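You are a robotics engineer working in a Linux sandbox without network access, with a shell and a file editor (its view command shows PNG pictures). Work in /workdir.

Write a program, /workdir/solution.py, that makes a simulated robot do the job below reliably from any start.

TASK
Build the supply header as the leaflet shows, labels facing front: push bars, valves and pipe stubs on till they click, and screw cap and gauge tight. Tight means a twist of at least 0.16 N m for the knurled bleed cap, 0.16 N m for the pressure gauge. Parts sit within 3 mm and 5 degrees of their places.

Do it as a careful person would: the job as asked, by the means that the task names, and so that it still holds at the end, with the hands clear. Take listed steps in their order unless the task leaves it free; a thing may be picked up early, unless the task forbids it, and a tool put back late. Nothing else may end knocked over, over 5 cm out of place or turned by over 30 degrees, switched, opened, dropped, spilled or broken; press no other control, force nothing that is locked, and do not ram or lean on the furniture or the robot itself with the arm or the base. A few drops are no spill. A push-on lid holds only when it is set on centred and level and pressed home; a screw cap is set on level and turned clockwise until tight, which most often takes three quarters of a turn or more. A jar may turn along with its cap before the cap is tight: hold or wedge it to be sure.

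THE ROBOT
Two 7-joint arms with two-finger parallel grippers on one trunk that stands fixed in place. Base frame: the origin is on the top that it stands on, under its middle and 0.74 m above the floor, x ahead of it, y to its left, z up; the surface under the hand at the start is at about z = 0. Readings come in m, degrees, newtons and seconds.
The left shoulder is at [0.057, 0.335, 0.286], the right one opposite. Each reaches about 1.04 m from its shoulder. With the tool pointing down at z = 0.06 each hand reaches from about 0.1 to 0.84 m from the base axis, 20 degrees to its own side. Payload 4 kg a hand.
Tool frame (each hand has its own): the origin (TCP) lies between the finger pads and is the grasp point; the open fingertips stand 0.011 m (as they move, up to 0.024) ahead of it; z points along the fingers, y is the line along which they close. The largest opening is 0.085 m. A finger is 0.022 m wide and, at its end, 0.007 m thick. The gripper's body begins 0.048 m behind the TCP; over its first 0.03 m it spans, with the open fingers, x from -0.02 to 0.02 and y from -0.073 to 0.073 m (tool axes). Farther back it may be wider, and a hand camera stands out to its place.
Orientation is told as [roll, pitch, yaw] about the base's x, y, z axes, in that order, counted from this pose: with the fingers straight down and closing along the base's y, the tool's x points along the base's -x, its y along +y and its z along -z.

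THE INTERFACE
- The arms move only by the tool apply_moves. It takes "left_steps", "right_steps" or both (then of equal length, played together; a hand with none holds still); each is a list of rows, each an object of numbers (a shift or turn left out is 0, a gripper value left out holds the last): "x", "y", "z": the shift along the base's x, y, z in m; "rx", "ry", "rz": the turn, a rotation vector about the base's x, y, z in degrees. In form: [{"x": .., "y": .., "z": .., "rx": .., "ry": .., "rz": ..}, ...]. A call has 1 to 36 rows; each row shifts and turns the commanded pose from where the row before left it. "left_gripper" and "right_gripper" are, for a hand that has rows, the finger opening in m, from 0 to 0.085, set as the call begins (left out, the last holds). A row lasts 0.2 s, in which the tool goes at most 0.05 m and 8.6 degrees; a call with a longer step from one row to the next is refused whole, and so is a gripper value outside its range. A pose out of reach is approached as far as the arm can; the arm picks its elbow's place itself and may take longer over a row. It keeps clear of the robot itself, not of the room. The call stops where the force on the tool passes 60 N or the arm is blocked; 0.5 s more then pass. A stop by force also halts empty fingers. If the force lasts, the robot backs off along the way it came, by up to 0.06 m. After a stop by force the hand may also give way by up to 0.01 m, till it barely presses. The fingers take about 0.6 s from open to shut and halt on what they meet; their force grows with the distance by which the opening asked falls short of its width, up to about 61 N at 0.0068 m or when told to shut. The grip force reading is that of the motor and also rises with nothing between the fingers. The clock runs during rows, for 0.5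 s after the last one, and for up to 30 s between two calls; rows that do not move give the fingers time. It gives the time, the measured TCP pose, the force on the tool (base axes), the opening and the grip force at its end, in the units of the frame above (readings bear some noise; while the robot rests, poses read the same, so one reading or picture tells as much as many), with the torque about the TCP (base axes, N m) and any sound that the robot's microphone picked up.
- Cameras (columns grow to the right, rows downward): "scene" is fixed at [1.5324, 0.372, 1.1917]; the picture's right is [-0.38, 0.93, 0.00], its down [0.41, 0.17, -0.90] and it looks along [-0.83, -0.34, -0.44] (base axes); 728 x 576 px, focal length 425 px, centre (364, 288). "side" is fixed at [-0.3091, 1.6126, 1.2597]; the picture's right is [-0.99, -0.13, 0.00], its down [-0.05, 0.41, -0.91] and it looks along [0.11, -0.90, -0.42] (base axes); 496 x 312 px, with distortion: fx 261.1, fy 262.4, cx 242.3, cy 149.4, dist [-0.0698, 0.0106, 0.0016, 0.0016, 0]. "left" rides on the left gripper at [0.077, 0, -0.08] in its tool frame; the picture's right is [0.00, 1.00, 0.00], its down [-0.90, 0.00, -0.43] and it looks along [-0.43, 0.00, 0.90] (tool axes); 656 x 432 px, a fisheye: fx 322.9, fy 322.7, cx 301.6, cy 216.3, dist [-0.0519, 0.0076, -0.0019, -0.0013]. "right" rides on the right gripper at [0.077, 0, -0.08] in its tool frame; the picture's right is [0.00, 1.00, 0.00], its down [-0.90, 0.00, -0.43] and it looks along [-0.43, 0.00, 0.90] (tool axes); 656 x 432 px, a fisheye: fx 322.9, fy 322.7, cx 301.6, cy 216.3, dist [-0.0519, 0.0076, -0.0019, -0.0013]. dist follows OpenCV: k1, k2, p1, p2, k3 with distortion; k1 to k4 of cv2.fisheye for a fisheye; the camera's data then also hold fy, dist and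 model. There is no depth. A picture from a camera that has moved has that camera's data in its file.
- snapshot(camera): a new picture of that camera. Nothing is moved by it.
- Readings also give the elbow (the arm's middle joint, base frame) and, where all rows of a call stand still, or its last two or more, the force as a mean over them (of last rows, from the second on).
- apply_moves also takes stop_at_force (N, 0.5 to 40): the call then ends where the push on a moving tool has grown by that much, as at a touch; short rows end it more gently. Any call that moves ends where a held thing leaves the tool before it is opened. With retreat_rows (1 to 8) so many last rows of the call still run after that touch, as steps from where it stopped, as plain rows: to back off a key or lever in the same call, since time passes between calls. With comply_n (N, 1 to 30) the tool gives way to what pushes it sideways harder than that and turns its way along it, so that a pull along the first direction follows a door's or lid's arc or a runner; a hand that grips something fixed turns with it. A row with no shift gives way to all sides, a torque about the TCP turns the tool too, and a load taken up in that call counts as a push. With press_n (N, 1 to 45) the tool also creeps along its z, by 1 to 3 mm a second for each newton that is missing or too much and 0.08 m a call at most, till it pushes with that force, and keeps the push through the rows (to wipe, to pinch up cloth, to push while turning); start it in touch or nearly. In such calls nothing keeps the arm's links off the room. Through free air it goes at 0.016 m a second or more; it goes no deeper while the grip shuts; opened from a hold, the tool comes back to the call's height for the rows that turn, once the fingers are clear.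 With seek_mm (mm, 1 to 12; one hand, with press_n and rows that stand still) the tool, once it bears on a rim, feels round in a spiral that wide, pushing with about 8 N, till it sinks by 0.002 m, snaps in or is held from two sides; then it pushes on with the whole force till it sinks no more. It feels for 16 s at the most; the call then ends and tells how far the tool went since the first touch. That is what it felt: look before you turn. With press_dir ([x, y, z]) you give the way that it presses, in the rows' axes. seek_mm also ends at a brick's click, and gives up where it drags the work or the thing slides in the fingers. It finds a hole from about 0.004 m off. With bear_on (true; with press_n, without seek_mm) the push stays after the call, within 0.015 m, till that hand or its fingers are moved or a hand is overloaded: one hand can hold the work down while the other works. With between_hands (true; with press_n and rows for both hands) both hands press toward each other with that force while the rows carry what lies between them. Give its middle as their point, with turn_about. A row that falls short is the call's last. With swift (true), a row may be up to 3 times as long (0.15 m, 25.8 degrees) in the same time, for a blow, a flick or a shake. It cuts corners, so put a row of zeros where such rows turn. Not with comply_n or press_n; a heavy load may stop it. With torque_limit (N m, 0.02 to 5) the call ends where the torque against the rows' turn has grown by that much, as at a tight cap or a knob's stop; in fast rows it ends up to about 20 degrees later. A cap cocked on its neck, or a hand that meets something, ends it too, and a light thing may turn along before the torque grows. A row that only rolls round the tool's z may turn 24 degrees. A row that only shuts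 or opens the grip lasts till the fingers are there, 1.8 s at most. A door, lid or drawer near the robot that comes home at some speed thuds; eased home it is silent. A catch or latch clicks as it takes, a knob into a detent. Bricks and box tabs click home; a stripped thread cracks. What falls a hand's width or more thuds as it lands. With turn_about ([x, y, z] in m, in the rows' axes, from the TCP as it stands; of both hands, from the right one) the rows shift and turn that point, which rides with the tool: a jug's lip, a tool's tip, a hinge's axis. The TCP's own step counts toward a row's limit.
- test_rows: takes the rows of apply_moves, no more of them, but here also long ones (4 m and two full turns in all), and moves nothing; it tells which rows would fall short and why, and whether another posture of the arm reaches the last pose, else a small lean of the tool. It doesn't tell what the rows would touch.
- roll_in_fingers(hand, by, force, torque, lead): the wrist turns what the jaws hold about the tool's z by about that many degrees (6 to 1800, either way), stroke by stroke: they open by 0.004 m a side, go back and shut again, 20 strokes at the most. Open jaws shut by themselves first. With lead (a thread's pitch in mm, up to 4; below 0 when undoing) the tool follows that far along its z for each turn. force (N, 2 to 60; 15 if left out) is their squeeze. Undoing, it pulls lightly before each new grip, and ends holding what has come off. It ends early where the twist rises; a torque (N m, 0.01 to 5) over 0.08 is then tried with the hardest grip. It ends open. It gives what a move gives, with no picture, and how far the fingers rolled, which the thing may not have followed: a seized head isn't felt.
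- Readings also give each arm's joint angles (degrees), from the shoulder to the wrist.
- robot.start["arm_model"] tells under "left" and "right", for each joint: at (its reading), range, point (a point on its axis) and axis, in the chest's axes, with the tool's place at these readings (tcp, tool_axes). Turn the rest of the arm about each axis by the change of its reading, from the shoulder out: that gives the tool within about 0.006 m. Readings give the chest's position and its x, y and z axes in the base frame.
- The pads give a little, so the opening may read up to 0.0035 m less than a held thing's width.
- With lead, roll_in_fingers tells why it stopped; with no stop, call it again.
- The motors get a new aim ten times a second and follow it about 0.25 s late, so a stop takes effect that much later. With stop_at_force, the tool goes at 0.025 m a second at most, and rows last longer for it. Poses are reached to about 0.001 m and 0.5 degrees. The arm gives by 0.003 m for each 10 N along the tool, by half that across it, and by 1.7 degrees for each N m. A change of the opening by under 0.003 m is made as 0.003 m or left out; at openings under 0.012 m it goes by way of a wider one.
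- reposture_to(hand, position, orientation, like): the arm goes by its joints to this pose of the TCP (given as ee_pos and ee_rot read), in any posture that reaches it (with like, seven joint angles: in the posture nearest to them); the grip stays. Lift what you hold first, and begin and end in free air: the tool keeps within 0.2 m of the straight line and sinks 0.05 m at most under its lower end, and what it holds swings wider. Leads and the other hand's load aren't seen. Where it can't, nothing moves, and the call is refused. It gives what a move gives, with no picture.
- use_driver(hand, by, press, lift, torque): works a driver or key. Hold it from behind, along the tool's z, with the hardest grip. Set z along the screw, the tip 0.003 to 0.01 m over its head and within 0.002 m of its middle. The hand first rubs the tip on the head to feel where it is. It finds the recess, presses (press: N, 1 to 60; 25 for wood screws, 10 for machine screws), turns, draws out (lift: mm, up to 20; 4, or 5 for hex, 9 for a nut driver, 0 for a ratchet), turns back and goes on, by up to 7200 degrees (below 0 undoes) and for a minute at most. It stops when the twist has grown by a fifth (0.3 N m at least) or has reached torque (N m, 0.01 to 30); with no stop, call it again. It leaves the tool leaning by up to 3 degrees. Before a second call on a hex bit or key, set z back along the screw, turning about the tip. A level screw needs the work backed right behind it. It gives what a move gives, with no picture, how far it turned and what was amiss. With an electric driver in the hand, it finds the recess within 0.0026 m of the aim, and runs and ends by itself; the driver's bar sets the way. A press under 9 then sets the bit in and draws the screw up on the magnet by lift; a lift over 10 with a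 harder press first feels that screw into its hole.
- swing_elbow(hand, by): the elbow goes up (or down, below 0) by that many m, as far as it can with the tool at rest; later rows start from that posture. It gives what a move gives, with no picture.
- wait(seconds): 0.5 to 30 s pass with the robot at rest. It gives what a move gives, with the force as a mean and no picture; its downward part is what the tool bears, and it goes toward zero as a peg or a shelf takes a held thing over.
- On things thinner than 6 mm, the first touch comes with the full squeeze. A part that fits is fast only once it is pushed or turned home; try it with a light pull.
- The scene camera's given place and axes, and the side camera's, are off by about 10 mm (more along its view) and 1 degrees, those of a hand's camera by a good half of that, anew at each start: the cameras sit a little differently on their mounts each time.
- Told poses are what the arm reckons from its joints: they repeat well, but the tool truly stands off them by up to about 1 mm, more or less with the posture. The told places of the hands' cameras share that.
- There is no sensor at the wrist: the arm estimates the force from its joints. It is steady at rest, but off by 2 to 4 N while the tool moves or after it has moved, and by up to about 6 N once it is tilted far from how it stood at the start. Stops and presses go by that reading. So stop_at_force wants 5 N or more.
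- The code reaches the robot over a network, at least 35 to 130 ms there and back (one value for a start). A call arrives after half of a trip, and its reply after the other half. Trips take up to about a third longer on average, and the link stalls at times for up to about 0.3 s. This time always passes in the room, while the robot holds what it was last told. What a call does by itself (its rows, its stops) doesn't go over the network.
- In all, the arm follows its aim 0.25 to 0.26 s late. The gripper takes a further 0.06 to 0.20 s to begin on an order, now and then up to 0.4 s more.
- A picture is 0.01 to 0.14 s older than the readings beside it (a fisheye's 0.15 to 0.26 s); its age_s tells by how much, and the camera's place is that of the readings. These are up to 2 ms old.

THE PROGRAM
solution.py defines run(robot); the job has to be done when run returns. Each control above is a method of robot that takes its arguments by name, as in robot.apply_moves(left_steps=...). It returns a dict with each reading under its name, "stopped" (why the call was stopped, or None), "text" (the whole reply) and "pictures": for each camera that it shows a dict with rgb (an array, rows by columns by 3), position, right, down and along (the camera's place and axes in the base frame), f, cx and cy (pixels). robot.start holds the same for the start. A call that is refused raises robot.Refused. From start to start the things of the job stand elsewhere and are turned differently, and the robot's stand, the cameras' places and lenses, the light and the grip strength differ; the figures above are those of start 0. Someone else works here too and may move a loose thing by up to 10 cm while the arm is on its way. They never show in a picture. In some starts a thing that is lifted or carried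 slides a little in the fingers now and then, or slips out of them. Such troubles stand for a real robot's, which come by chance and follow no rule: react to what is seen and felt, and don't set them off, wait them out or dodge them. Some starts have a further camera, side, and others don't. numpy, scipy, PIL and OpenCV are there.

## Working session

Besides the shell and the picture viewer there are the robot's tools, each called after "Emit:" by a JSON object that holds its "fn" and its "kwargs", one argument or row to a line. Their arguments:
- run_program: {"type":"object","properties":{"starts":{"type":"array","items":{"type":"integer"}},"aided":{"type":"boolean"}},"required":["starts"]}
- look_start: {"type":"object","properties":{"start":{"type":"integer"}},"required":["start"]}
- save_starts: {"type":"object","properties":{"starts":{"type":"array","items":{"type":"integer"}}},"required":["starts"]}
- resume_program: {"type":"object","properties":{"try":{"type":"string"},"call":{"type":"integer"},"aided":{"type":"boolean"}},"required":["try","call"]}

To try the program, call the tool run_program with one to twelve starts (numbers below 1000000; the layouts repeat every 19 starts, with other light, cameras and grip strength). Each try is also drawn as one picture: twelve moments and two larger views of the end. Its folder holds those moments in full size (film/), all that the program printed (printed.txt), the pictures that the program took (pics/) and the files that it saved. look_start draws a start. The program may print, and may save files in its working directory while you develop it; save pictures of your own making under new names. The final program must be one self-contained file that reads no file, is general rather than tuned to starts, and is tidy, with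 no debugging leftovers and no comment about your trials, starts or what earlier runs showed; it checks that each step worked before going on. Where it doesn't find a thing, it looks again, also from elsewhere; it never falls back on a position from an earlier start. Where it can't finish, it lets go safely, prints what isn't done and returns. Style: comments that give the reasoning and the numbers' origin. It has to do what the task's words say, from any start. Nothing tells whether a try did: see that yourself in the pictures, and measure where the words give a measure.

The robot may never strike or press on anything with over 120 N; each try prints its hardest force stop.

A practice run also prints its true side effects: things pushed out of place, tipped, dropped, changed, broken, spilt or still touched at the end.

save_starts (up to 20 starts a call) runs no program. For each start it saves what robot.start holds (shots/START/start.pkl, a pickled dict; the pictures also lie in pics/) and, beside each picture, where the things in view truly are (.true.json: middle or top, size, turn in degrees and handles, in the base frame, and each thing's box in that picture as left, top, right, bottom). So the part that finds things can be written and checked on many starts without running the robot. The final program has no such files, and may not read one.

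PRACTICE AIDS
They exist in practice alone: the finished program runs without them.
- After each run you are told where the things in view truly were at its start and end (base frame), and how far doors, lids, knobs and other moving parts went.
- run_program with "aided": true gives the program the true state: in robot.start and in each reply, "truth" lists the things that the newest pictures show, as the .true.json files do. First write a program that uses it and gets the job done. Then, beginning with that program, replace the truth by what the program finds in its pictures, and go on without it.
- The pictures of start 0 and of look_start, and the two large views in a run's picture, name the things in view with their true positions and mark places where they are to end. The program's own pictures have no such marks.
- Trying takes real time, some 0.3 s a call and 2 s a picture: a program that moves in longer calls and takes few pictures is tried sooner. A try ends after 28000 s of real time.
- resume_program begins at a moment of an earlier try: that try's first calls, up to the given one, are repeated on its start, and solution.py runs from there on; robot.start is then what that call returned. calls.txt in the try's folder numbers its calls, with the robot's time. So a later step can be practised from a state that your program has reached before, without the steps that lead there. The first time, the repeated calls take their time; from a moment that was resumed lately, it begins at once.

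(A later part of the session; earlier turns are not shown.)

```bash
cd /workdir; cat src/p2_shapes.py; cat src/p3_vision.py
```

```text
# ----------------------------------------------------------------------------------------------
# Shapes (given in mm, as measured in calibrated close-up pictures)
# ----------------------------------------------------------------------------------------------

GREY, WOOD, BRASS, COPPER, RED, BLUE, BLACK, WHITE = range(8)


class Solid:
    """A convex piece of one colour: the planes of its faces, and points along its edges."""

    def __init__(self, corners, colour):
        self.corners, self.colour = np.array(corners, float) * MM, colour
        self.middle = self.corners.mean(axis=0)
        self.radius = np.linalg.norm(self.corners - self.middle, axis=1).max()
        hull = ConvexHull(self.corners)
        self.planes = np.unique(hull.equations.round(7), axis=0)
        points, along, faces = [], [], []
        for face, corner in itertools.product(range(len(hull.simplices)), range(3)):
            other = hull.neighbors[face, corner]
            normals = hull.equations[[face, other], :3]
            if other > face and normals[0] @ normals[1] < 0.9999:
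                start, end = self.corners[np.delete(hull.simplices[face], corner)]
                length = np.linalg.norm(end - start)
                count = int(np.ceil(length / max(2 * MM, length / 40)))
                points += [start + (end - start) * (i + 0.5) / count for i in range(count)]
                along += [(end - start) / length] * count
                faces += [normals] * count
        self.points, self.along, self.faces = np.array(points), np.array(along), np.array(faces)

    def moved(self, pose):
        other, rotation = copy.copy(self), pose[:3, :3].T
        other.corners, other.middle, other.points = (carry(pose, p) for p in (self.corners, self.middle, self.points))
        other.along, other.faces, other.planes = self.along @ rotation, self.faces @ rotation, self.planes @ inverse(pose)
        return other

    def depth(self, origin, rays):
        """How far these unit rays go till they meet it."""
        depth = np.full(len(rays), np.inf)
        near = passing(origin, rays, self.middle, self.radius)
        if near.any():
            slope = rays[near] @ self.planes[:, :3].T + 1e-12
            reach = -(self.planes[:, :3] @ origin + self.planes[:, 3]) / slope
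            enter = np.where(slope < 0, reach, 0).max(axis=1)
            leave = np.where(slope > 0, reach, np.inf).min(axis=1)
            depth[near] = np.where((enter < leave) & (enter > 0.02), enter, np.inf)    # not the camera's own case
        return depth


def passing(origin, rays, middle, radius):
    offset = middle - origin
    return offset @ offset - np.maximum(rays @ offset, 0) ** 2 < radius ** 2


def block(xs, ys, zs, colour):
    return Solid(list(itertools.product(xs, ys, zs)), colour)


def lathe(profile, colour, y=0.0):
    """A round piece about an upright axis, from pairs of height and diameter."""
    around = np.radians(np.arange(0, 360, 12))
    return Solid([(d / 2 * np.cos(a), y + d / 2 * np.sin(a), z) for z, d in profile for a in around], colour)


class Shape:
    """Solids in a thing's own frame: z up as it stands in the header, the origin under its foot."""

    def __init__(self, solids):
        self.solids = solids
        self.corners = np.vstack([solid.corners for solid in solids])
        self.middle = (self.corners.min(axis=0) + self.corners.max(axis=0)) / 2
        self.radius = np.linalg.norm(self.corners - self.middle, axis=1).max()

    def skin(self):
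        """Points all over it, closer together on its smaller pieces."""
        skin = []
        for solid in self.solids:
            halves = (solid.corners[:, None] + solid.corners).reshape(-1, 3) / 2
            points = np.vstack([solid.corners, solid.points, halves])
            cells = np.round(points / min(solid.radius / 5, 0.02))
            skin.append(points[np.unique(cells, axis=0, return_index=True)[1]])
        return np.vstack(skin)


class Thing:
    """A shape at a pose in the base frame."""

    def __init__(self, shape, pose):
        self.shape, self.pose = shape, pose

    @property
    def middle(self):
        return carry(self.pose, self.shape.middle)

    @property
    def corners(self):
        return carry(self.pose, self.shape.corners)

    def overlaps(self, other):
        """Seen from above, they share over a third of the smaller one's outline."""
        outlines = [cv2.convexHull(np.float32(thing.corners[:, :2] / MM)) for thing in (self, other)]
        return cv2.intersectConvexConvex(*outlines)[0] > min(map(cv2.contourArea, outlines)) / 3


class Group(Thing):
    """Things that are fixed to each other, as one thing whose frame starts as the base's."""

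    def __init__(self, things):
        super().__init__(Shape([solid.moved(thing.pose) for thing in things for solid in thing.shape.solids]), np.eye(4))


def cast(things, origin, rays):
    """The depth of what each ray meets first, and its colour; the table lies behind everything."""
    depth, colour = np.full(len(rays), np.inf), np.full(len(rays), GREY)
    for thing in things:
        near = np.flatnonzero(passing(origin, rays, thing.middle, thing.shape.radius))
        if len(near):
            start, local = carry(inverse(thing.pose), origin), rays[near] @ thing.pose[:3, :3]
            for solid in thing.shape.solids:
                met = solid.depth(start, local)
                first = met < depth[near]
                depth[near[first]], colour[near[first]] = met[first], solid.colour
    return depth, colour


# Every frame is chosen so that in the finished header its axes are the board's: labels and handles
# face -x, which is the front, and the nipples are at the -y end.
ROWS = {RED: 42, BLUE: -42}         # x of the hot and the cold clips on the board
SPIGOTS, NIPPLE = (85, 28, -29), -83    # y on a bar
BOARD_TOP, CLIP_FLOOR = 18, 24


def board_shape():
    solids = [block((-80, 80), (-145, 145), (0, BOARD_TOP), WOOD)]
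    for (colour, x), end in itertools.product(ROWS.items(), (1, -1)):
        solids.append(block((x - 18.4, x + 18.4), (90, 119) if end > 0 else (-124, -95), (18, CLIP_FLOOR), colour))
        tab = ((13.3, 24), (18.4, 24), (18.4, 44), (16.3, 44), (13.3, 40))
        solids += [Solid([(x + side * out, end * y, z) for out, z in tab for y in (99, 115)], colour)
                   for side in (1, -1)]
        wall = ((118.5, 24), (124, 24), (124, 35.6), (121, 35.6), (118.5, 32))
        solids.append(Solid([(x + out, end * y, z) for y, z in wall for out in (-12, 12)], colour))
    return Shape(solids)


def bar_shape(colour):
    section = ((13, 0), (13, 21.5), (8.8, 26))
    solids = [Solid([(side * x, y, z) for x, z in section for side in (1, -1) for y in (-118, 118)], BRASS),
              block((-13.2, -12.5), (-90, 90), (6, 18.7), colour),
              lathe([(26, 18), (32, 18)], BRASS, NIPPLE), lathe([(32, 9.8), (41.7, 9.8)], BRASS, NIPPLE)]
    solids += [block((-7.5, 7.5), (y - 13, y + 13), (25.5, 26.2), colour) for y in (56.5, -0.5)]
    for y in SPIGOTS:
        solids += [lathe([(26, 20.7), (30.4, 20.7)], BRASS, y), lathe([(30.4, 15.2), (50, 15.2)], COPPER, y),
                   lathe([(49.5, 12.5), (50.1, 12.5)], BLACK, y)]
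    return Shape(solids)


def valve_shape(colour):
    return Shape([lathe([(0, 25), (1, 27), (20, 27), (21.5, 23)], BRASS), lathe([(21.5, 23), (32.5, 23)], BRASS),
                  lathe([(32.5, 23), (34, 27), (49.5, 27), (51, 24)], BRASS), lathe([(51, 23), (54, 23)], colour),
                  block((-17, -10), (-3, 3), (24, 30), BRASS), block((-22, -17), (-4.8, 4.8), (11.7, 42.3), colour)])


def stub_shape(colour):
    return Shape([lathe([(0, 15), (62.3, 15)], colour), lathe([(62.3, 16.8), (69, 16.8), (70.8, 14)], BLACK)])


def cap_shape():
    return Shape([lathe([(0, 28), (16.5, 28), (17.6, 26)], BRASS)])


def gauge_shape():
    return Shape([lathe([(0, 27), (18, 27)], BRASS), lathe([(18, 41.8), (34, 41.8), (34.8, 40.2)], BLACK),
                  lathe([(34.3, 38.6), (34.9, 38.6)], WHITE)])


def fingertip(opening):
    """How far the fingertips stand ahead of the TCP: they swing on links 57 mm long."""
    return (np.sqrt(57 ** 2 - (opening / MM / 2 - 5.5) ** 2) - 32.5) * MM


@functools.cache
def hand_shape(opening):
    """Gripper, camera and wrist in the tool's frame, for an opening in whole mm."""
    inner, tip = opening / 2, fingertip(opening * MM) / MM
    finger = [(11, inner, tip), (11, inner + 7.5, tip), (11, inner + 13, tip - 7), (11, inner + 13, tip - 38),
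              (11, inner, tip - 38)]
    links = [(13, inner, tip - 38), (14, inner + 31, tip - 42), (17, 63 + opening / 15, -60 - opening / 4),
             (19, 45, -88), (19, 3, -72)]
    solids = [Solid([(face * x, side * y, z) for x, y, z in piece for face in (1, -1)], BLACK)
              for piece in (finger, links) for side in (1, -1)]
    palm = Solid([(x, side * y, z) for x in (-16, 16) for side in (1, -1) for y, z in ((20, -47), (42, -80), (38, -100))],
                 BLACK)
    return Shape(solids + [palm, lathe([(-100, 78), (-310, 80)], BLACK), block((-56, -30), (-19, 19), (-119, -81), BLACK),
                           block((63, 100), (-20, 20), (-116, -80), BLACK), block((38, 85), (-30, 30), (-166, -100), BLACK)])


class Kind:
    """A sort of part: its shape, the colours that mark it, and the ways in which it can rest."""

    def __init__(self, name, shape, marks, rests, yaws, is_round=False):
        self.name, self.shape, self.marks, self.yaws, self.round = name, shape, marks, yaws, is_round
        self.colours = sorted({solid.colour for solid in shape.solids})
        # Each rest is its pose on a level top, with the middle over the origin.
        self.rests = []
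        for rest in rests:
            middle, lowest = carry(rest, shape.middle), carry(rest, shape.corners)[:, 2].min()
            self.rests.append(shift(-middle[0], -middle[1], rest[2, 3] - lowest) @ rest)


class Part(Thing):
    def __init__(self, kind, pose):
        super().__init__(kind.shape, pose)
        self.kind = kind


STANDING, LYING, HEADFIRST = np.eye(4), turn("x", 90), turn("x", 180)
BOARD = Kind("board", board_shape(), (RED, BLUE), [STANDING], range(0, 360, 6))
RACK = Kind("rack", Shape([block((-47, 47), (-72, 72), (0, 24), WOOD)]), (), [STANDING], range(0, 180, 6))
BASES = (BOARD, RACK)
CAP = Kind("bleed cap", cap_shape(), (), [STANDING, LYING], range(0, 180, 20), is_round=True)
GAUGE = Kind("gauge", gauge_shape(), (WHITE,), [STANDING, LYING], range(0, 360, 20), is_round=True)
BAR, VALVE, STUB = {}, {}, {}
for hue, word in ((RED, "red"), (BLUE, "blue")):
    BAR[hue] = Kind(word + " bar", bar_shape(hue), (COPPER, hue), [STANDING, turn("y", 90), turn("y", -90)],
                    range(0, 360, 4))
    # A lying valve rolls till its handle touches the top, 22 degrees below level.
    VALVE[hue] = Kind(word + " valve", valve_shape(hue), (hue,),
                      [STANDING, LYING @ turn("z", 22), LYING @ turn("z", 158), HEADFIRST], range(0, 360, 12))
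    # The rack's holes are 19 mm deep.
    STUB[hue] = Kind(word + " stub", stub_shape(hue), (hue,), [STANDING, shift(0, 0, -19 * MM), LYING],
                     range(0, 360, 10), is_round=True)


# ----------------------------------------------------------------------------------------------
# Pictures, and fitting shapes to their edges
# ----------------------------------------------------------------------------------------------

COLOURS = [
    (GREY, 2.34, (0.0, 0.0, 0.06), (0.02, 0.02, 0.11)),
    (GREY, 0.66, (0.01, -0.02, -0.44), (0.02, 0.02, 0.16)),
    (WOOD, 0.59, (0.11, -0.2, 0.32), (0.04, 0.02, 0.1)),
    (WOOD, 0.59, (0.19, -0.28, 0.03), (0.02, 0.03, 0.19)),
    (WOOD, 0.32, (0.24, -0.34, -0.31), (0.02, 0.03, 0.29)),
    (BRASS, 0.42, (0.26, -0.68, -0.47), (0.02, 0.05, 0.24)),
    (BRASS, 0.29, (0.21, -0.52, -0.6), (0.03, 0.09, 0.27)),
    (BRASS, 0.24, (0.32, -0.78, -0.68), (0.03, 0.07, 0.21)),
    (BRASS, 0.06, (0.04, -0.21, 0.4), (0.04, 0.17, 0.12)),
    (COPPER, 0.26, (0.63, -0.54, -0.83), (0.06, 0.09, 0.15)),
    (COPPER, 0.04, (0.43, -0.37, -0.11), (0.08, 0.06, 0.21)),
    (RED, 0.35, (1.09, -0.13, -1.03), (0.16, 0.05, 0.4)),
    (RED, 0.34, (0.84, -0.31, -0.83), (0.17, 0.06, 0.2)),
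    (RED, 0.31, (0.82, -0.06, -0.42), (0.14, 0.03, 0.2)),
    (BLUE, 0.38, (-0.19, 0.39, -0.41), (0.05, 0.05, 0.32)),
    (BLUE, 0.33, (-0.39, 0.56, -0.84), (0.1, 0.09, 0.45)),
    (BLUE, 0.28, (0.04, 0.17, -0.75), (0.08, 0.1, 0.21)),
    (BLACK, 0.41, (0.04, -0.01, -0.42), (0.02, 0.02, 0.32)),
    (BLACK, 0.29, (0.07, -0.03, -1.14), (0.03, 0.03, 0.16)),
    (WHITE, 0.3, (0.03, -0.04, 0.41), (0.03, 0.02, 0.15)),
]


def hues(rgb, grey):
    """Log ratios red : green and blue : green, and log brightness, with the table as neutral."""
    red, green, blue = np.moveaxis(np.log(rgb / grey + 0.06), -1, 0)
    return np.stack([red - green, blue - green, (red + green + blue) / 3], axis=-1)


class View:
    """One picture of a hand's fisheye camera."""

    def __init__(self, picture, arm):
        self.arm = arm
        self.image = cv2.GaussianBlur(picture["rgb"].astype(np.float32), (0, 0), 0.6)
        axes = np.transpose([picture["right"], picture["down"], picture["along"]])
        self.told = shift(picture["position"])
        self.told[:3, :3] = Rotation.from_matrix(axes).as_matrix()
        self.focal = np.array([picture["f"], picture.get("fy", picture["f"])])
        self.centre = np.array([picture["cx"], picture["cy"]])
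        self.lens = np.r_[np.asarray(picture["dist"])[::-1], 1.0]
        self.hand = [Thing(hand_shape(round(arm.opening / MM)), arm.pose)]
        self.place()

    def place(self):
        """Takes over the latest estimate of how the camera sits on the hand."""
        self.pose = self.told @ stepped(np.eye(4), self.arm.mount)
        self.clear = ~self.covered(self.hand, 3)

    def pixels(self, points):
        local = carry(inverse(self.pose), points)
        aside = np.hypot(local[..., 0], local[..., 1]) + 1e-12
        off_axis = np.arctan2(aside, local[..., 2])
        scale = off_axis * np.polyval(self.lens, np.minimum(off_axis, 1.2) ** 2) / aside
        return local[..., :2] * scale[..., None] * self.focal + self.centre

    def shows(self, pixels):
        """Inside the frame and inside the lens's circle, which darkens from about 1.03 focal lengths."""
        size = np.array(self.image.shape[1::-1])
        return (((pixels > 2) & (pixels < size - 3)).all(axis=-1)
                & (np.linalg.norm((pixels - self.centre) / self.focal, axis=-1) < 1.0))

    def covered(self, things, grow):
        """The pixels that these things cover, with a border of so many pixels."""
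        mask = np.zeros(self.image.shape[:2], np.uint8)
        for thing in things:
            for solid in thing.shape.solids:
                points = carry(thing.pose, solid.points)
                ahead = (points - self.pose[:3, 3]) @ self.pose[:3, 2] > 0.02
                if ahead.any():
                    cv2.fillConvexPoly(mask, cv2.convexHull(np.int32(self.pixels(points[ahead]) + 0.5)), 1)
        return cv2.dilate(mask, np.ones((2 * grow + 1,) * 2, np.uint8)) > 0

    def find(self, points):
        """Row and column of the points that are neither out of the picture nor behind the hand."""
        pixels = self.pixels(points)
        seen = self.shows(pixels)
        columns, rows = np.int32(pixels[seen] + 0.5).T
        clear = self.clear[rows, columns]
        seen[seen] = clear
        return seen, (rows[clear], columns[clear])

    def colours(self, rgb):
        """How likely these pixel values are of each colour."""
        features = hues(rgb, self.arm.grey).astype(np.float32)
        odds = np.zeros(rgb.shape[:-1] + (8,), np.float32)
        for colour, weight, mean, spread in COLOURS:
            distance = (((features - np.float32(mean)) / np.float32(spread)) ** 2).sum(axis=-1)
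            odds[..., colour] += weight / np.prod(spread) * (1 + distance / 6) ** -4.5
        odds[rgb.min(axis=-1) > 235] = np.eye(8)[WHITE]     # overexposed, so the ratios mean nothing
        return odds / odds.sum(axis=-1, keepdims=True)

    def outline(self, thing, others):
        """Where the thing should show an edge between two colours.

        Gives the points, the shift in space that moves each one outward by a pixel, the colours
        inside and outside, and the solids that they belong to.
        """
        eye = self.pose[:3, 3]
        local_eye = carry(inverse(thing.pose), eye)
        found = []
        for index, solid in enumerate(thing.shape.solids):
            sight = solid.points - local_eye
            facing = np.einsum("nfk,nk->nf", solid.faces, sight)
            rim = facing[:, 0] * facing[:, 1] < 0
            out = np.cross(sight[rim], solid.along[rim])
            out *= np.sign(np.einsum("nfk,nk->n", solid.faces[rim], out))[:, None]
            # An edge that points at the camera is too short in the picture to be found.
            clear = np.linalg.norm(out, axis=1) > 0.15 * np.linalg.norm(sight[rim], axis=1)
            found.append(np.c_[solid.points[rim], out, np.full((rim.sum(), 2), (solid.colour, index))][clear])
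        found = np.vstack(found)
        points = carry(thing.pose, found[:, :3])
        seen = self.shows(self.pixels(points))
        found, points = found[seen], points[seen]
        distance = np.linalg.norm(points - eye, axis=1, keepdims=True)
        out = found[:, 3:6] @ thing.pose[:3, :3].T
        out *= distance / self.focal[0] / np.linalg.norm(out, axis=1, keepdims=True)
        rays = np.vstack([points + k * out - eye for k in (-0.3, -1.6, 0.3, 1.6)])
        rays /= np.linalg.norm(rays, axis=1, keepdims=True)
        depth, colour = (values.reshape(4, -1) for values in cast([thing] + others + self.hand, eye, rays))
        keep = ((colour[:2] == found[:, 6]).all(axis=0) & (colour[2] == colour[3]) & (colour[2] != colour[0])
                & (depth[0] > distance[:, 0] - 4 * MM) & (depth[3] > distance[:, 0] - 8 * MM))
        return points[keep], out[keep], colour[0, keep], colour[3, keep], found[keep, 7].astype(int)

    def edges(self, thing, others, reach):
        """Looks for the outline within so many pixels: points, outward steps, offsets and strengths."""
        points, out, inner, outer, _ = self.outline(thing, others)
        if not len(points):
            return points, out, np.zeros(0), np.zeros(0)
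        steps = np.arange(-2 * int(reach) - 6, 2 * int(reach) + 7) / 2
        start = self.pixels(points)
        lines = (start[:, None] + steps[:, None] * (self.pixels(points + out) - start)[:, None]).astype(np.float32)
        rgb = cv2.remap(self.image, lines[..., 0], lines[..., 1], cv2.INTER_LINEAR)
        odds, each = self.colours(rgb), np.arange(len(points))
        # The right colours 1 to 3 pixels to either side tell an edge from shadows and highlights ...
        side = ndimage.uniform_filter1d(odds[each, :, inner] - odds[each, :, outer], 5, axis=1)
        contrast = np.clip(side[:, 2:-10] - side[:, 10:-2], 0, None) / 2
        # ... and the steepest change of the pixel values tells where exactly it lies.
        slope = np.linalg.norm(rgb[:, 2:] - rgb[:, :-2], axis=2)[:, 4:-4]
        peak = (slope[:, 1:-1] >= slope[:, :-2]) & (slope[:, 1:-1] > slope[:, 2:])
        strength = contrast * peak * slope[:, 1:-1] / (slope[:, 1:-1] + 8)
        best = np.argmax(strength / (1 + (steps[6:-6] / reach) ** 2), axis=1)
        before, at, after = (slope[each, best + k] for k in range(3))
        fine = np.clip((after - before) / (2 * (2 * at - before - after) + 1e-6), -0.5, 0.5)
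        return points, out, steps[6 + best] + fine / 2, strength[each, best]


def solve_step(rows, offsets, weights, slack, drift, scale):
    """The change of the unknowns that meets the edges best, by reweighted least squares.

    An edge counts less from scale pixels off. The unknowns, which have changed by drift so far,
    are held near their first values with the standard deviations in slack.
    """
    step = np.zeros(len(slack))
    for _ in range(6):
        # Neighbouring edge points err alike, so each is taken as no better than one pixel.
        weighted = rows.T * weights / (1 + ((offsets - rows @ step) / scale) ** 2)
        step = np.linalg.solve(weighted @ rows + np.diag(slack ** -2.0), weighted @ offsets - drift / slack ** 2)
    return step


def fit(thing, others, views, slack, reaches=(8, 4, 2), frame=None):
    """Moves a thing onto its edges in the pictures, and tells which share of them it then meets.

    The slack (three in mm, three in degrees) is how far it may be off, in the axes and about the
    origin of the frame; left out, these are the base's axes at the thing's middle.
    """
    slack = np.r_[np.multiply(slack[:3], MM), np.radians(slack[3:])] + 1e-6
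    frame = shift(thing.middle) if frame is None else frame
    first, drift = thing.pose, np.zeros(6)
    for reach in reaches:
        points, out, offsets, strengths = map(np.concatenate, zip(*(view.edges(thing, others, reach) for view in views)))
        across = out / (out ** 2).sum(axis=1, keepdims=True) @ frame[:3, :3]
        rows = np.c_[across, np.cross(carry(inverse(frame), points) - drift[:3], across)]
        step = solve_step(rows, offsets, strengths, slack, drift, reach / 3)
        drift += step
        thing.pose = frame @ stepped(np.eye(4), drift) @ inverse(frame) @ first
    return np.sum((strengths > 0.12) & (np.abs(offsets - rows @ step) < 1.2)) / (len(points) + 10)


def calibrate(things, views, reaches):
    """Fits the cameras' mounts together with the places and yaws of things that rest on the table."""
    arms = list(dict.fromkeys(view.arm for view in views))
    slack = np.r_[np.tile(np.r_[[5 * MM] * 3, [np.radians(0.6)] * 3], len(arms)),
                  np.tile([10 * MM, 10 * MM, np.radians(5)], len(things))]
    for reach in reaches:
        blocks = []
        for view, (index, thing) in itertools.product(views, enumerate(things)):
            points, out, offsets, strengths = view.edges(thing, [t for t in things if t is not thing], reach)
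            across = out / (out ** 2).sum(axis=1, keepdims=True)
            rows = np.zeros((len(points), len(slack)))
            column, own = 6 * arms.index(view.arm), across @ view.told[:3, :3]
            rows[:, column:column + 6] = -np.c_[own, np.cross((points - view.pose[:3, 3]) @ view.told[:3, :3], own)]
            column = 6 * len(arms) + 3 * index
            rows[:, column:column + 3] = np.c_[across[:, :2], np.cross(points - thing.middle, across)[:, 2]]
            blocks.append((rows, offsets, strengths))
        drift = np.r_[np.ravel([arm.mount for arm in arms]), np.zeros(3 * len(things))]
        step = solve_step(*map(np.concatenate, zip(*blocks)), slack, drift, reach / 3)
        for arm, change in zip(arms, step.reshape(-1, 3)[:2 * len(arms)].reshape(-1, 6)):
            arm.mount = arm.mount + change
        for view in views:
            view.place()
        for thing, (x, y, yaw) in zip(things, step[6 * len(arms):].reshape(-1, 3)):
            thing.pose = shift(thing.middle + [x, y, 0]) @ spin(yaw * UP) @ shift(-thing.middle) @ thing.pose
```

```bash
cd /workdir; cat src/p4_search.py; cat src/p5_bench.py
```

```text
# ----------------------------------------------------------------------------------------------
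# Finding things in a set of pictures
# ----------------------------------------------------------------------------------------------

UNSEEN = 0.28       # what no camera sees past is taken to be as high as the leaflet


def lattice(low, high, step):
    return np.stack(np.meshgrid(*(np.arange(a, b, step) for a, b in zip(low, high)), indexing="ij"), axis=-1)


def balance(views):
    """Learns how each camera shows the grey table, which fills most of the space before the robot."""
    ground = lattice((0.1, -0.3, 0), (0.46, 0.8, MM), 0.01).reshape(-1, 3)
    for arm in {view.arm for view in views}:
        rgb = np.vstack([view.image[view.find(ground)[1]] for view in views if view.arm is arm])
        tint = hues(rgb, np.median(rgb, axis=0))[:, :2]
        plain = np.linalg.norm(tint - np.median(tint, axis=0), axis=1) < 0.08
        arm.grey = np.percentile(rgb[plain], 60, axis=0)     # above the median, because of the shadows


@functools.cache
def template(kind, rest):
    """What a cloud holds round a thing that rests in this way.

    Gives a few points well inside it and then, for all its colours together and for each mark,
    points with the share of twelve eyes above it that would see these colours along their rays.
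    """
    thing = Thing(kind.shape, kind.rests[rest])
    top = Thing(Shape([block((-300, 300), (-300, 300), (-30, 0), GREY)]), np.eye(4))
    low, high = thing.corners.min(axis=0) * [1, 1, 0], thing.corners.max(axis=0)
    points = lattice(low - [0.012, 0.012, -0.002], high + [0.012, 0.012, 0.005], (np.prod(high - low) / 4000) ** (1 / 3)).reshape(-1, 3)
    points = np.random.default_rng(0).permutation(points)
    seen = []
    for azimuth in range(0, 360, 30):
        eye = carry(turn("z", azimuth), np.array([0.25 if azimuth % 60 else 0.1, 0, 0.3]))
        seen.append(cast([thing, top], eye, (points - eye) / np.linalg.norm(points - eye, axis=1, keepdims=True))[1])
    samples = []
    for colours in [kind.colours] + [[mark] for mark in kind.marks]:
        share = np.isin(seen, colours).mean(axis=0)
        chosen = np.flatnonzero(share > 0 if samples else share >= 0)[:400]
        samples.append((colours, points[chosen], share[chosen]))
    return points[np.isin(seen, kind.colours).all(axis=0)][:24], samples


class Cloud:
    """For each cell of space over the table: the share of the pictures that show each colour there.

    A colour that all the pictures agree on belongs to a thing at that very place, whereas the prints
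    on the leaflet and all else behind a cell differ from one picture to the next.
    """

    def __init__(self, views, low, high, step):
        self.low, self.step = np.array(low), step
        self.points = lattice(low, high, step)
        self.shares = np.zeros(self.points.shape[:3] + (8,), np.float32)
        count = np.zeros(self.points.shape[:3], np.float32)
        for view in views:
            seen, where = view.find(self.points)
            # Far and slanting views say less: their weight halves at 0.35 m.
            weight = 1 / (1 + (np.linalg.norm(self.points[seen] - view.pose[:3, 3], axis=1) / 0.35) ** 4)
            self.shares[seen] += cv2.blur(view.colours(view.image), (3, 3))[where] * np.float32(weight)[:, None]
            count[seen] += weight
        self.shares /= count[..., None] + 0.1

    def cells(self, points):
        index = np.int32((points - self.low) / self.step + 0.5)
        return tuple(np.clip(index[..., k], 0, self.shares.shape[k] - 1) for k in range(3))

    def guesses(self, kind, rest, spots):
        """The best distinct poses for this rest on any of these spots, each with a likeness up to 1."""
        inside, samples = template(kind, rest)
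        layers = [self.shares[..., colours].sum(axis=-1) for colours, _, _ in samples]
        spots = spots[layers[0][self.cells(spots + inside.mean(axis=0) * UP)] > 0.35]
        yaws = kind.yaws[:1] if kind.round and abs(kind.rests[rest][2, 2]) > 0.9 else kind.yaws
        found = []
        for yaw in yaws:
            spun = turn("z", yaw)
            places = spots[(layers[0][self.cells(spots[:, None] + carry(spun, inside))] > 0.35).mean(axis=1) > 0.75]
            likeness = np.ones(len(places))
            for layer, (_, points, share) in zip(layers, samples):
                there = layer[self.cells(places[:, None] + carry(spun, points))]
                if layer is layers[0]:
                    # The share has to fall off round the thing too, which it doesn't on a wide surface.
                    there, share = there - there.mean(axis=1, keepdims=True), share - share.mean()
                    likeness *= 2 * there @ share / ((there ** 2).sum(axis=1) + share @ share)
                else:
                    # How much of a mark shows depends on the views, so only its pattern counts.
                    likeness *= np.sqrt((there @ share + 1) / (np.linalg.norm(there, axis=1) * np.linalg.norm(share) + 3))
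            found.append(np.c_[likeness, places, np.full(len(places), yaw)])
        found, best = np.vstack(found), []
        while len(found) and len(best) < 16:
            top = found[np.argmax(found[:, 0])]
            best.append((top[0], Part(kind, shift(top[1:4]) @ turn("z", top[4]) @ kind.rests[rest])))
            found = found[(np.linalg.norm(found[:, 1:3] - top[1:3], axis=1) > 0.015)
                          | (np.abs(wrapped(found[:, 4] - top[4])) > 50)]
        return best


def nearest_views(views, thing, count):
    showing = [view for view in views if view.find(thing.middle[None])[0][0]]
    return sorted(showing, key=lambda view: np.linalg.norm(view.pose[:3, 3] - thing.middle))[:count]


def agreement(part, others, views):
    """How well (0 to 1) the pictures show a part's colours where it would have them, and only there."""
    samples = template(part.kind, 0)[1]
    points = carry(part.pose @ inverse(part.kind.rests[0]), np.vstack([points for _, points, _ in samples]))
    drawn, shown = [np.zeros((0, 8))], [np.zeros((0, 8))]
    for view in views:
        seen, where = view.find(points)
        rays = points[seen] - view.pose[:3, 3]
        rays /= np.linalg.norm(rays, axis=1, keepdims=True)
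        (depth, colour), (other_depth, other_colour) = (cast(group, view.pose[:3, 3], rays) for group in ([part], others))
        # Where something else of like colour shows instead, the pixel says nothing about this part.
        telling = (depth < other_depth) | ~np.isin(other_colour, part.kind.colours)
        drawn.append(np.eye(8)[np.where(depth < other_depth, colour, GREY)[telling]])
        shown.append(view.colours(view.image[where][telling]))
    drawn, shown, overlaps = np.vstack(drawn), np.vstack(shown), []
    for colours, _, _ in samples:
        due, there = (pixels[:, colours].sum(axis=1) for pixels in (drawn, shown))
        # A twentieth of the pixels are put down to the wrong colour, so a hidden mark tells nothing.
        doubt = 8 + 0.05 * drawn[:, part.kind.colours].sum()
        overlaps.append((2 * due @ there + doubt) / (due.sum() + there.sum() + doubt + 2))
    return np.prod(overlaps) ** (1 / len(overlaps))


def search(cloud, views, wanted, known):
    """Finds parts of one shape, apart from the known things; the wanted kinds are listed as often as they occur."""
    spots = cloud.points[:, :, 0].reshape(-1, 3).copy()
    spots[:, 2] = Relief(known).under(spots)
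    # The board and the rack stand on the table; a part may also be on one of them.
    spots = spots[spots[:, 2] < (MM if wanted[0] in BASES else 0.025)]
    guesses = [guess for kind in dict.fromkeys(wanted) for rest in range(len(kind.rests))
               for guess in cloud.guesses(kind, rest, spots)]
    guesses = [part for likeness, part in sorted(guesses, key=lambda guess: -guess[0]) if likeness > 0.25]
    found, misses = [], 0
    while len(found) < len(wanted) and misses < 6:
        guesses = [part for part in guesses if nearest_views(views, part, 1)
                   and not any(part.overlaps(other) for other in known + found
                               if (other.kind in BASES) == (part.kind in BASES))]
        if not guesses:
            break
        # The best guess and its rivals for the same place are each fitted; the pictures then decide.
        rivals = [part for part in guesses if part.overlaps(guesses[0])][:8]
        near = nearest_views(views, rivals[0], 6)
        edges = np.array([fit(part, known + found, near, (6, 6, 0, 0, 0, 12)) for part in rivals])
        colours = np.array([agreement(part, known + found, near) for part in rivals])
        best = np.argmax(colours ** 2 * edges)
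        P('   ', rivals[best].kind.name, best, np.round([colours[best], edges[best]], 2), rivals[best].middle.round(3), rivals[best].pose[2, :3].round(1))
        # True parts rate over 0.6 in both, look-alikes meet a quarter of the edges at most. The board
        # is looked for before the cameras are calibrated, when few edges can meet.
        if colours[best] > 0.5 and (edges[best] > 0.4 or wanted[0] is BOARD):
            found.append(rivals[best])
        else:
            guesses, misses = [part for part in guesses if part not in rivals], misses + 1
    if len(set(wanted)) > 1 and found:
        # Red and blue are dealt out together, which also settles a bar that lies on its label.
        likeness = [[agreement(Part(kind, part.pose), known, nearest_views(views, part, 6)) for kind in wanted]
                    for part in found]
        found = [Part(wanted[j], found[i].pose) for i, j in zip(*linear_sum_assignment(likeness, maximize=True))]
    return found


class Relief:
    """How high things stand over each cell of the table: whatever is above that can come straight down."""

    CORNER, CELL, SIZE = np.array([-0.3, -0.9]), 2 * MM, (620, 1100)

    def __init__(self, things, others=0.0):
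        heights = np.zeros(self.SIZE, np.float32)
        solids = [carry(thing.pose, solid.corners) for thing in things for solid in thing.shape.solids]
        for corners in sorted(solids, key=lambda corners: corners[:, 2].max()):
            outline = cv2.convexHull(np.int32(16 * (corners[:, 1::-1] - self.CORNER[::-1]) / self.CELL))
            cv2.fillConvexPoly(heights, outline, float(corners[:, 2].max()), shift=4)
        self.maps = {0: np.maximum(heights, others)}

    def under(self, points, margin=0):
        """The height under each point, with all things grown by so many mm sideways and a third of that up."""
        if margin not in self.maps:
            disc = cv2.getStructuringElement(cv2.MORPH_ELLIPSE, (margin + 1, margin + 1))
            self.maps[margin] = cv2.dilate(self.maps[0] + np.float32(self.maps[0] > 0) * (margin / 3 * MM), disc)
        cells = np.clip(np.int32((points[..., :2] - self.CORNER) / self.CELL + 0.5), 0, np.subtract(self.SIZE, 1))
        return self.maps[margin][cells[..., 0], cells[..., 1]]

    def gap(self, points, margin):
        """By how much these points clear everything within so many mm of them."""
        return np.min(points[:, 2] - self.under(points, margin))


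def carve(views, known):
    """The heights, cell by cell of a relief, of all that is not known: the leaflet, a neighbour's things.

    Space is free wherever a camera looks through it at the bare table. A spot of the table counts as
    bare only if it is grey from most sides, as one picture alone may take a shaded sheet for it.
    """
    step = 4 * Relief.CELL
    ground = lattice((*Relief.CORNER, 0), (*(Relief.CORNER + np.multiply(Relief.SIZE, Relief.CELL) - MM), MM), step)[:, :, 0]
    plain, votes = [], np.zeros(ground.shape[:2] + (3,))
    for view in views:
        colours = cv2.blur(view.colours(view.image), (3, 3))
        plain.append((colours[..., GREY] > 0.4) | view.covered(known, 3))
        seen, where = view.find(ground)
        weight = 1 / (1 + (np.linalg.norm(ground[seen] - view.pose[:3, 3], axis=1) / 0.45) ** 4)
        votes[seen] += weight[:, None] * np.c_[plain[-1][where], colours[where][:, WHITE], np.ones(len(weight))]
    bare, white = votes[..., 0] > 0.55 * votes[..., 2] + 0.05, votes[..., 1] / (votes[..., 2] + 0.01)
    heights = np.where(bare, 0, UNSEEN)
    # The white leaflet hides all the table behind it, but leans back by 29 degrees from its foot.
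    leaflet, rise = ndimage.uniform_filter(white, 9) > 0.15, np.zeros(bare.shape[1])
    for row in range(len(bare)):
        rise = np.where(bare[row], 0, rise + step / np.tan(np.radians(29)))
        heights[row] = np.where(leaflet[row], np.minimum(heights[row], rise), heights[row])
    for z in np.arange(step, UNSEEN, step):
        cells = np.argwhere(heights > z)
        points = ground[tuple(cells.T)] + z * UP
        for view, grey in zip(views, plain):
            eye = view.pose[:3, 3]
            seen, where = view.find(points)
            behind = eye + (points[seen] - eye) * eye[2] / max(eye[2] - z, MM)
            behind = np.clip(np.int32((behind[:, :2] - Relief.CORNER) / step + 0.5), 0, np.subtract(bare.shape, 1))
            heights[tuple(cells[seen][grey[where] & bare[tuple(behind.T)]].T)] = z
    # One step high is a seam or a shadow. What is left gets a step more all round, for the coarse cells.
    heights = ndimage.maximum_filter(np.where(heights > step, heights + step, 0), 2)
    return np.float32(heights.repeat(4, axis=0).repeat(4, axis=1))


# ----------------------------------------------------------------------------------------------
# The bench: what stands where
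# ----------------------------------------------------------------------------------------------

# Camera places for one arm's half of a survey: x, distance sideways from the board, z, the tool's
# yaw from the arm's own direction, and its pitch. The yaws stay within one turn of the wrist.
# The second round looks from other sides and farther afield.
LOOKOUTS = (((0.27, 0.27, 0.32, -60, 15), (0.27, 0.0, 0.31, -60, 5), (0.42, 0.05, 0.34, -180, 15),
             (0.38, 0.27, 0.33, -180, 10), (0.22, 0.24, 0.32, -300, 10), (0.27, 0.0, 0.3, -300, 15)),
            ((0.2, 0.42, 0.35, -60, 20), (0.33, 0.15, 0.32, -90, 10), (0.42, -0.05, 0.35, -150, 20),
             (0.42, 0.38, 0.36, -180, 20), (0.44, 0.17, 0.35, -220, 20), (0.24, 0.1, 0.33, -290, 20),
             (0.3, 0.35, 0.34, -300, 5)))
CAMERA = shift(0.077, 0, -0.08)     # in the tool's frame
GROUPS = ([RACK], [*BAR.values()], [*VALVE.values()] * 3, [GAUGE], [*STUB.values()] * 3, [CAP])


class Bench:
    """The arms, and all that is known of the things before them."""

    def __init__(self, robot):
        self.robot = robot
        self.arms = Arm(robot, "right"), Arm(robot, "left")
        self.board, self.fitted, self.loose, self.clutter = None, [], [], 0.0
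        self.rounds = itertools.cycle(LOOKOUTS)
        # The arms' feet and the mast between them are as grey as the table, so no picture finds them.
        column = Shape([lathe([(0, 100), (UNSEEN / MM, 100)], GREY)])
        self.feet = [Thing(column, shift(foot * [1, 1, 0])) for foot in (*(arm.shoulder for arm in self.arms), UP)]

    def things(self, but=None):
        return [thing for thing in [self.board] + self.fitted + self.loose if thing is not but]

    def relief(self, but=None):
        return Relief(self.things(but) + self.feet, self.clutter)

    def use(self, arm):
        """The other arm keeps out of the way while this one works."""
        self.arms[arm is self.arms[0]].park()

    def look(self, arm):
        # A fisheye's picture is up to 0.26 s old, and the arm takes as long to come to rest.
        arm.read(self.robot.wait(seconds=0.5))
        return View(self.robot.snapshot(camera=arm.name)["pictures"][arm.name], arm)

    def tour(self, middle):
        """Pictures of both hands' cameras all round this y."""
        views, lookouts = [], next(self.rounds)
        for arm in sorted(self.arms, key=lambda arm: arm.parked):
            self.use(arm)
            for x, aside, z, yaw, pitch in lookouts:
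                place = np.array([x, middle + np.sign(arm.shoulder[1]) * aside, z])
                outward = (place - arm.shoulder) * [1, 1, 0]
                # Neither too near the arm's own shoulder nor too far from it.
                reach = np.linalg.norm(outward)
                place += outward * (np.clip(reach, 0.24, 0.52) / reach - 1)
                try:
                    arm.travel(tool_pose(place, arm.azimuth(place) + yaw, pitch) @ inverse(CAMERA), 0.22, grip=0.085)
                except Trouble as trouble:
                    P('tour:', trouble)
                    continue    # the other pictures will do
                views.append(self.look(arm))
        if len({view.arm for view in views}) < 2:
            raise Trouble("an arm could not go round for pictures")
        return views

    @staticmethod
    def find_board(views):
        balance(views)
        cloud = Cloud(views, (0.05, -0.5, 0), (0.55, 0.9, 0.05), 6 * MM)
        return next(iter(search(cloud, views, [BOARD], [])), None)

    def survey(self):
        """Finds afresh all that is not yet fitted. The first time, that also calibrates the cameras."""
        first = self.board is None
        if first:
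            glimpse = self.find_board([View(self.robot.start["pictures"][arm.name], arm) for arm in self.arms])
            views = self.tour(glimpse.middle[1] if glimpse else np.mean([arm.home[1, 3] for arm in self.arms]))
            self.board = self.find_board(views)
            if self.board is None:
                raise Trouble("the board is not to be seen")
            calibrate([self.board], views, (12, 8, 4, 2, 2))
        else:
            views = self.tour(self.board.middle[1])
        y = self.board.middle[1]
        cloud = Cloud(views, (0.0, y - 0.55, 0), (0.56, y + 0.55, 0.08), 3.5 * MM)
        self.loose = []
        for group in GROUPS:
            wanted = list(group)
            for part in self.fitted:
                if part.kind in wanted:
                    wanted.remove(part.kind)
            if wanted:
                self.loose += search(cloud, views, wanted, self.things())
        if first:
            calibrate(self.things(), views, (3, 2))
        self.clutter = carve(views, self.things())
        P('survey', len(self.loose), errors(self.loose))

    def confirm(self, view, spot, but):
        """Nothing that stood within a hand's reach of this spot has since been moved, perhaps into the way."""
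        for part in self.loose:
            if part is not but and np.linalg.norm((part.middle - spot)[:2]) < 0.18:
                # A part that is there rates over 0.5 even from the worst side, one that is gone about 0.1.
                likeness = agreement(part, self.things(but=part), [view])
                P('      still', part.kind.name, round(likeness, 2)) if likeness < 0.55 else 0
                if likeness < 0.3:
                    raise Trouble(f"a {part.kind.name} is no longer where it was")
```

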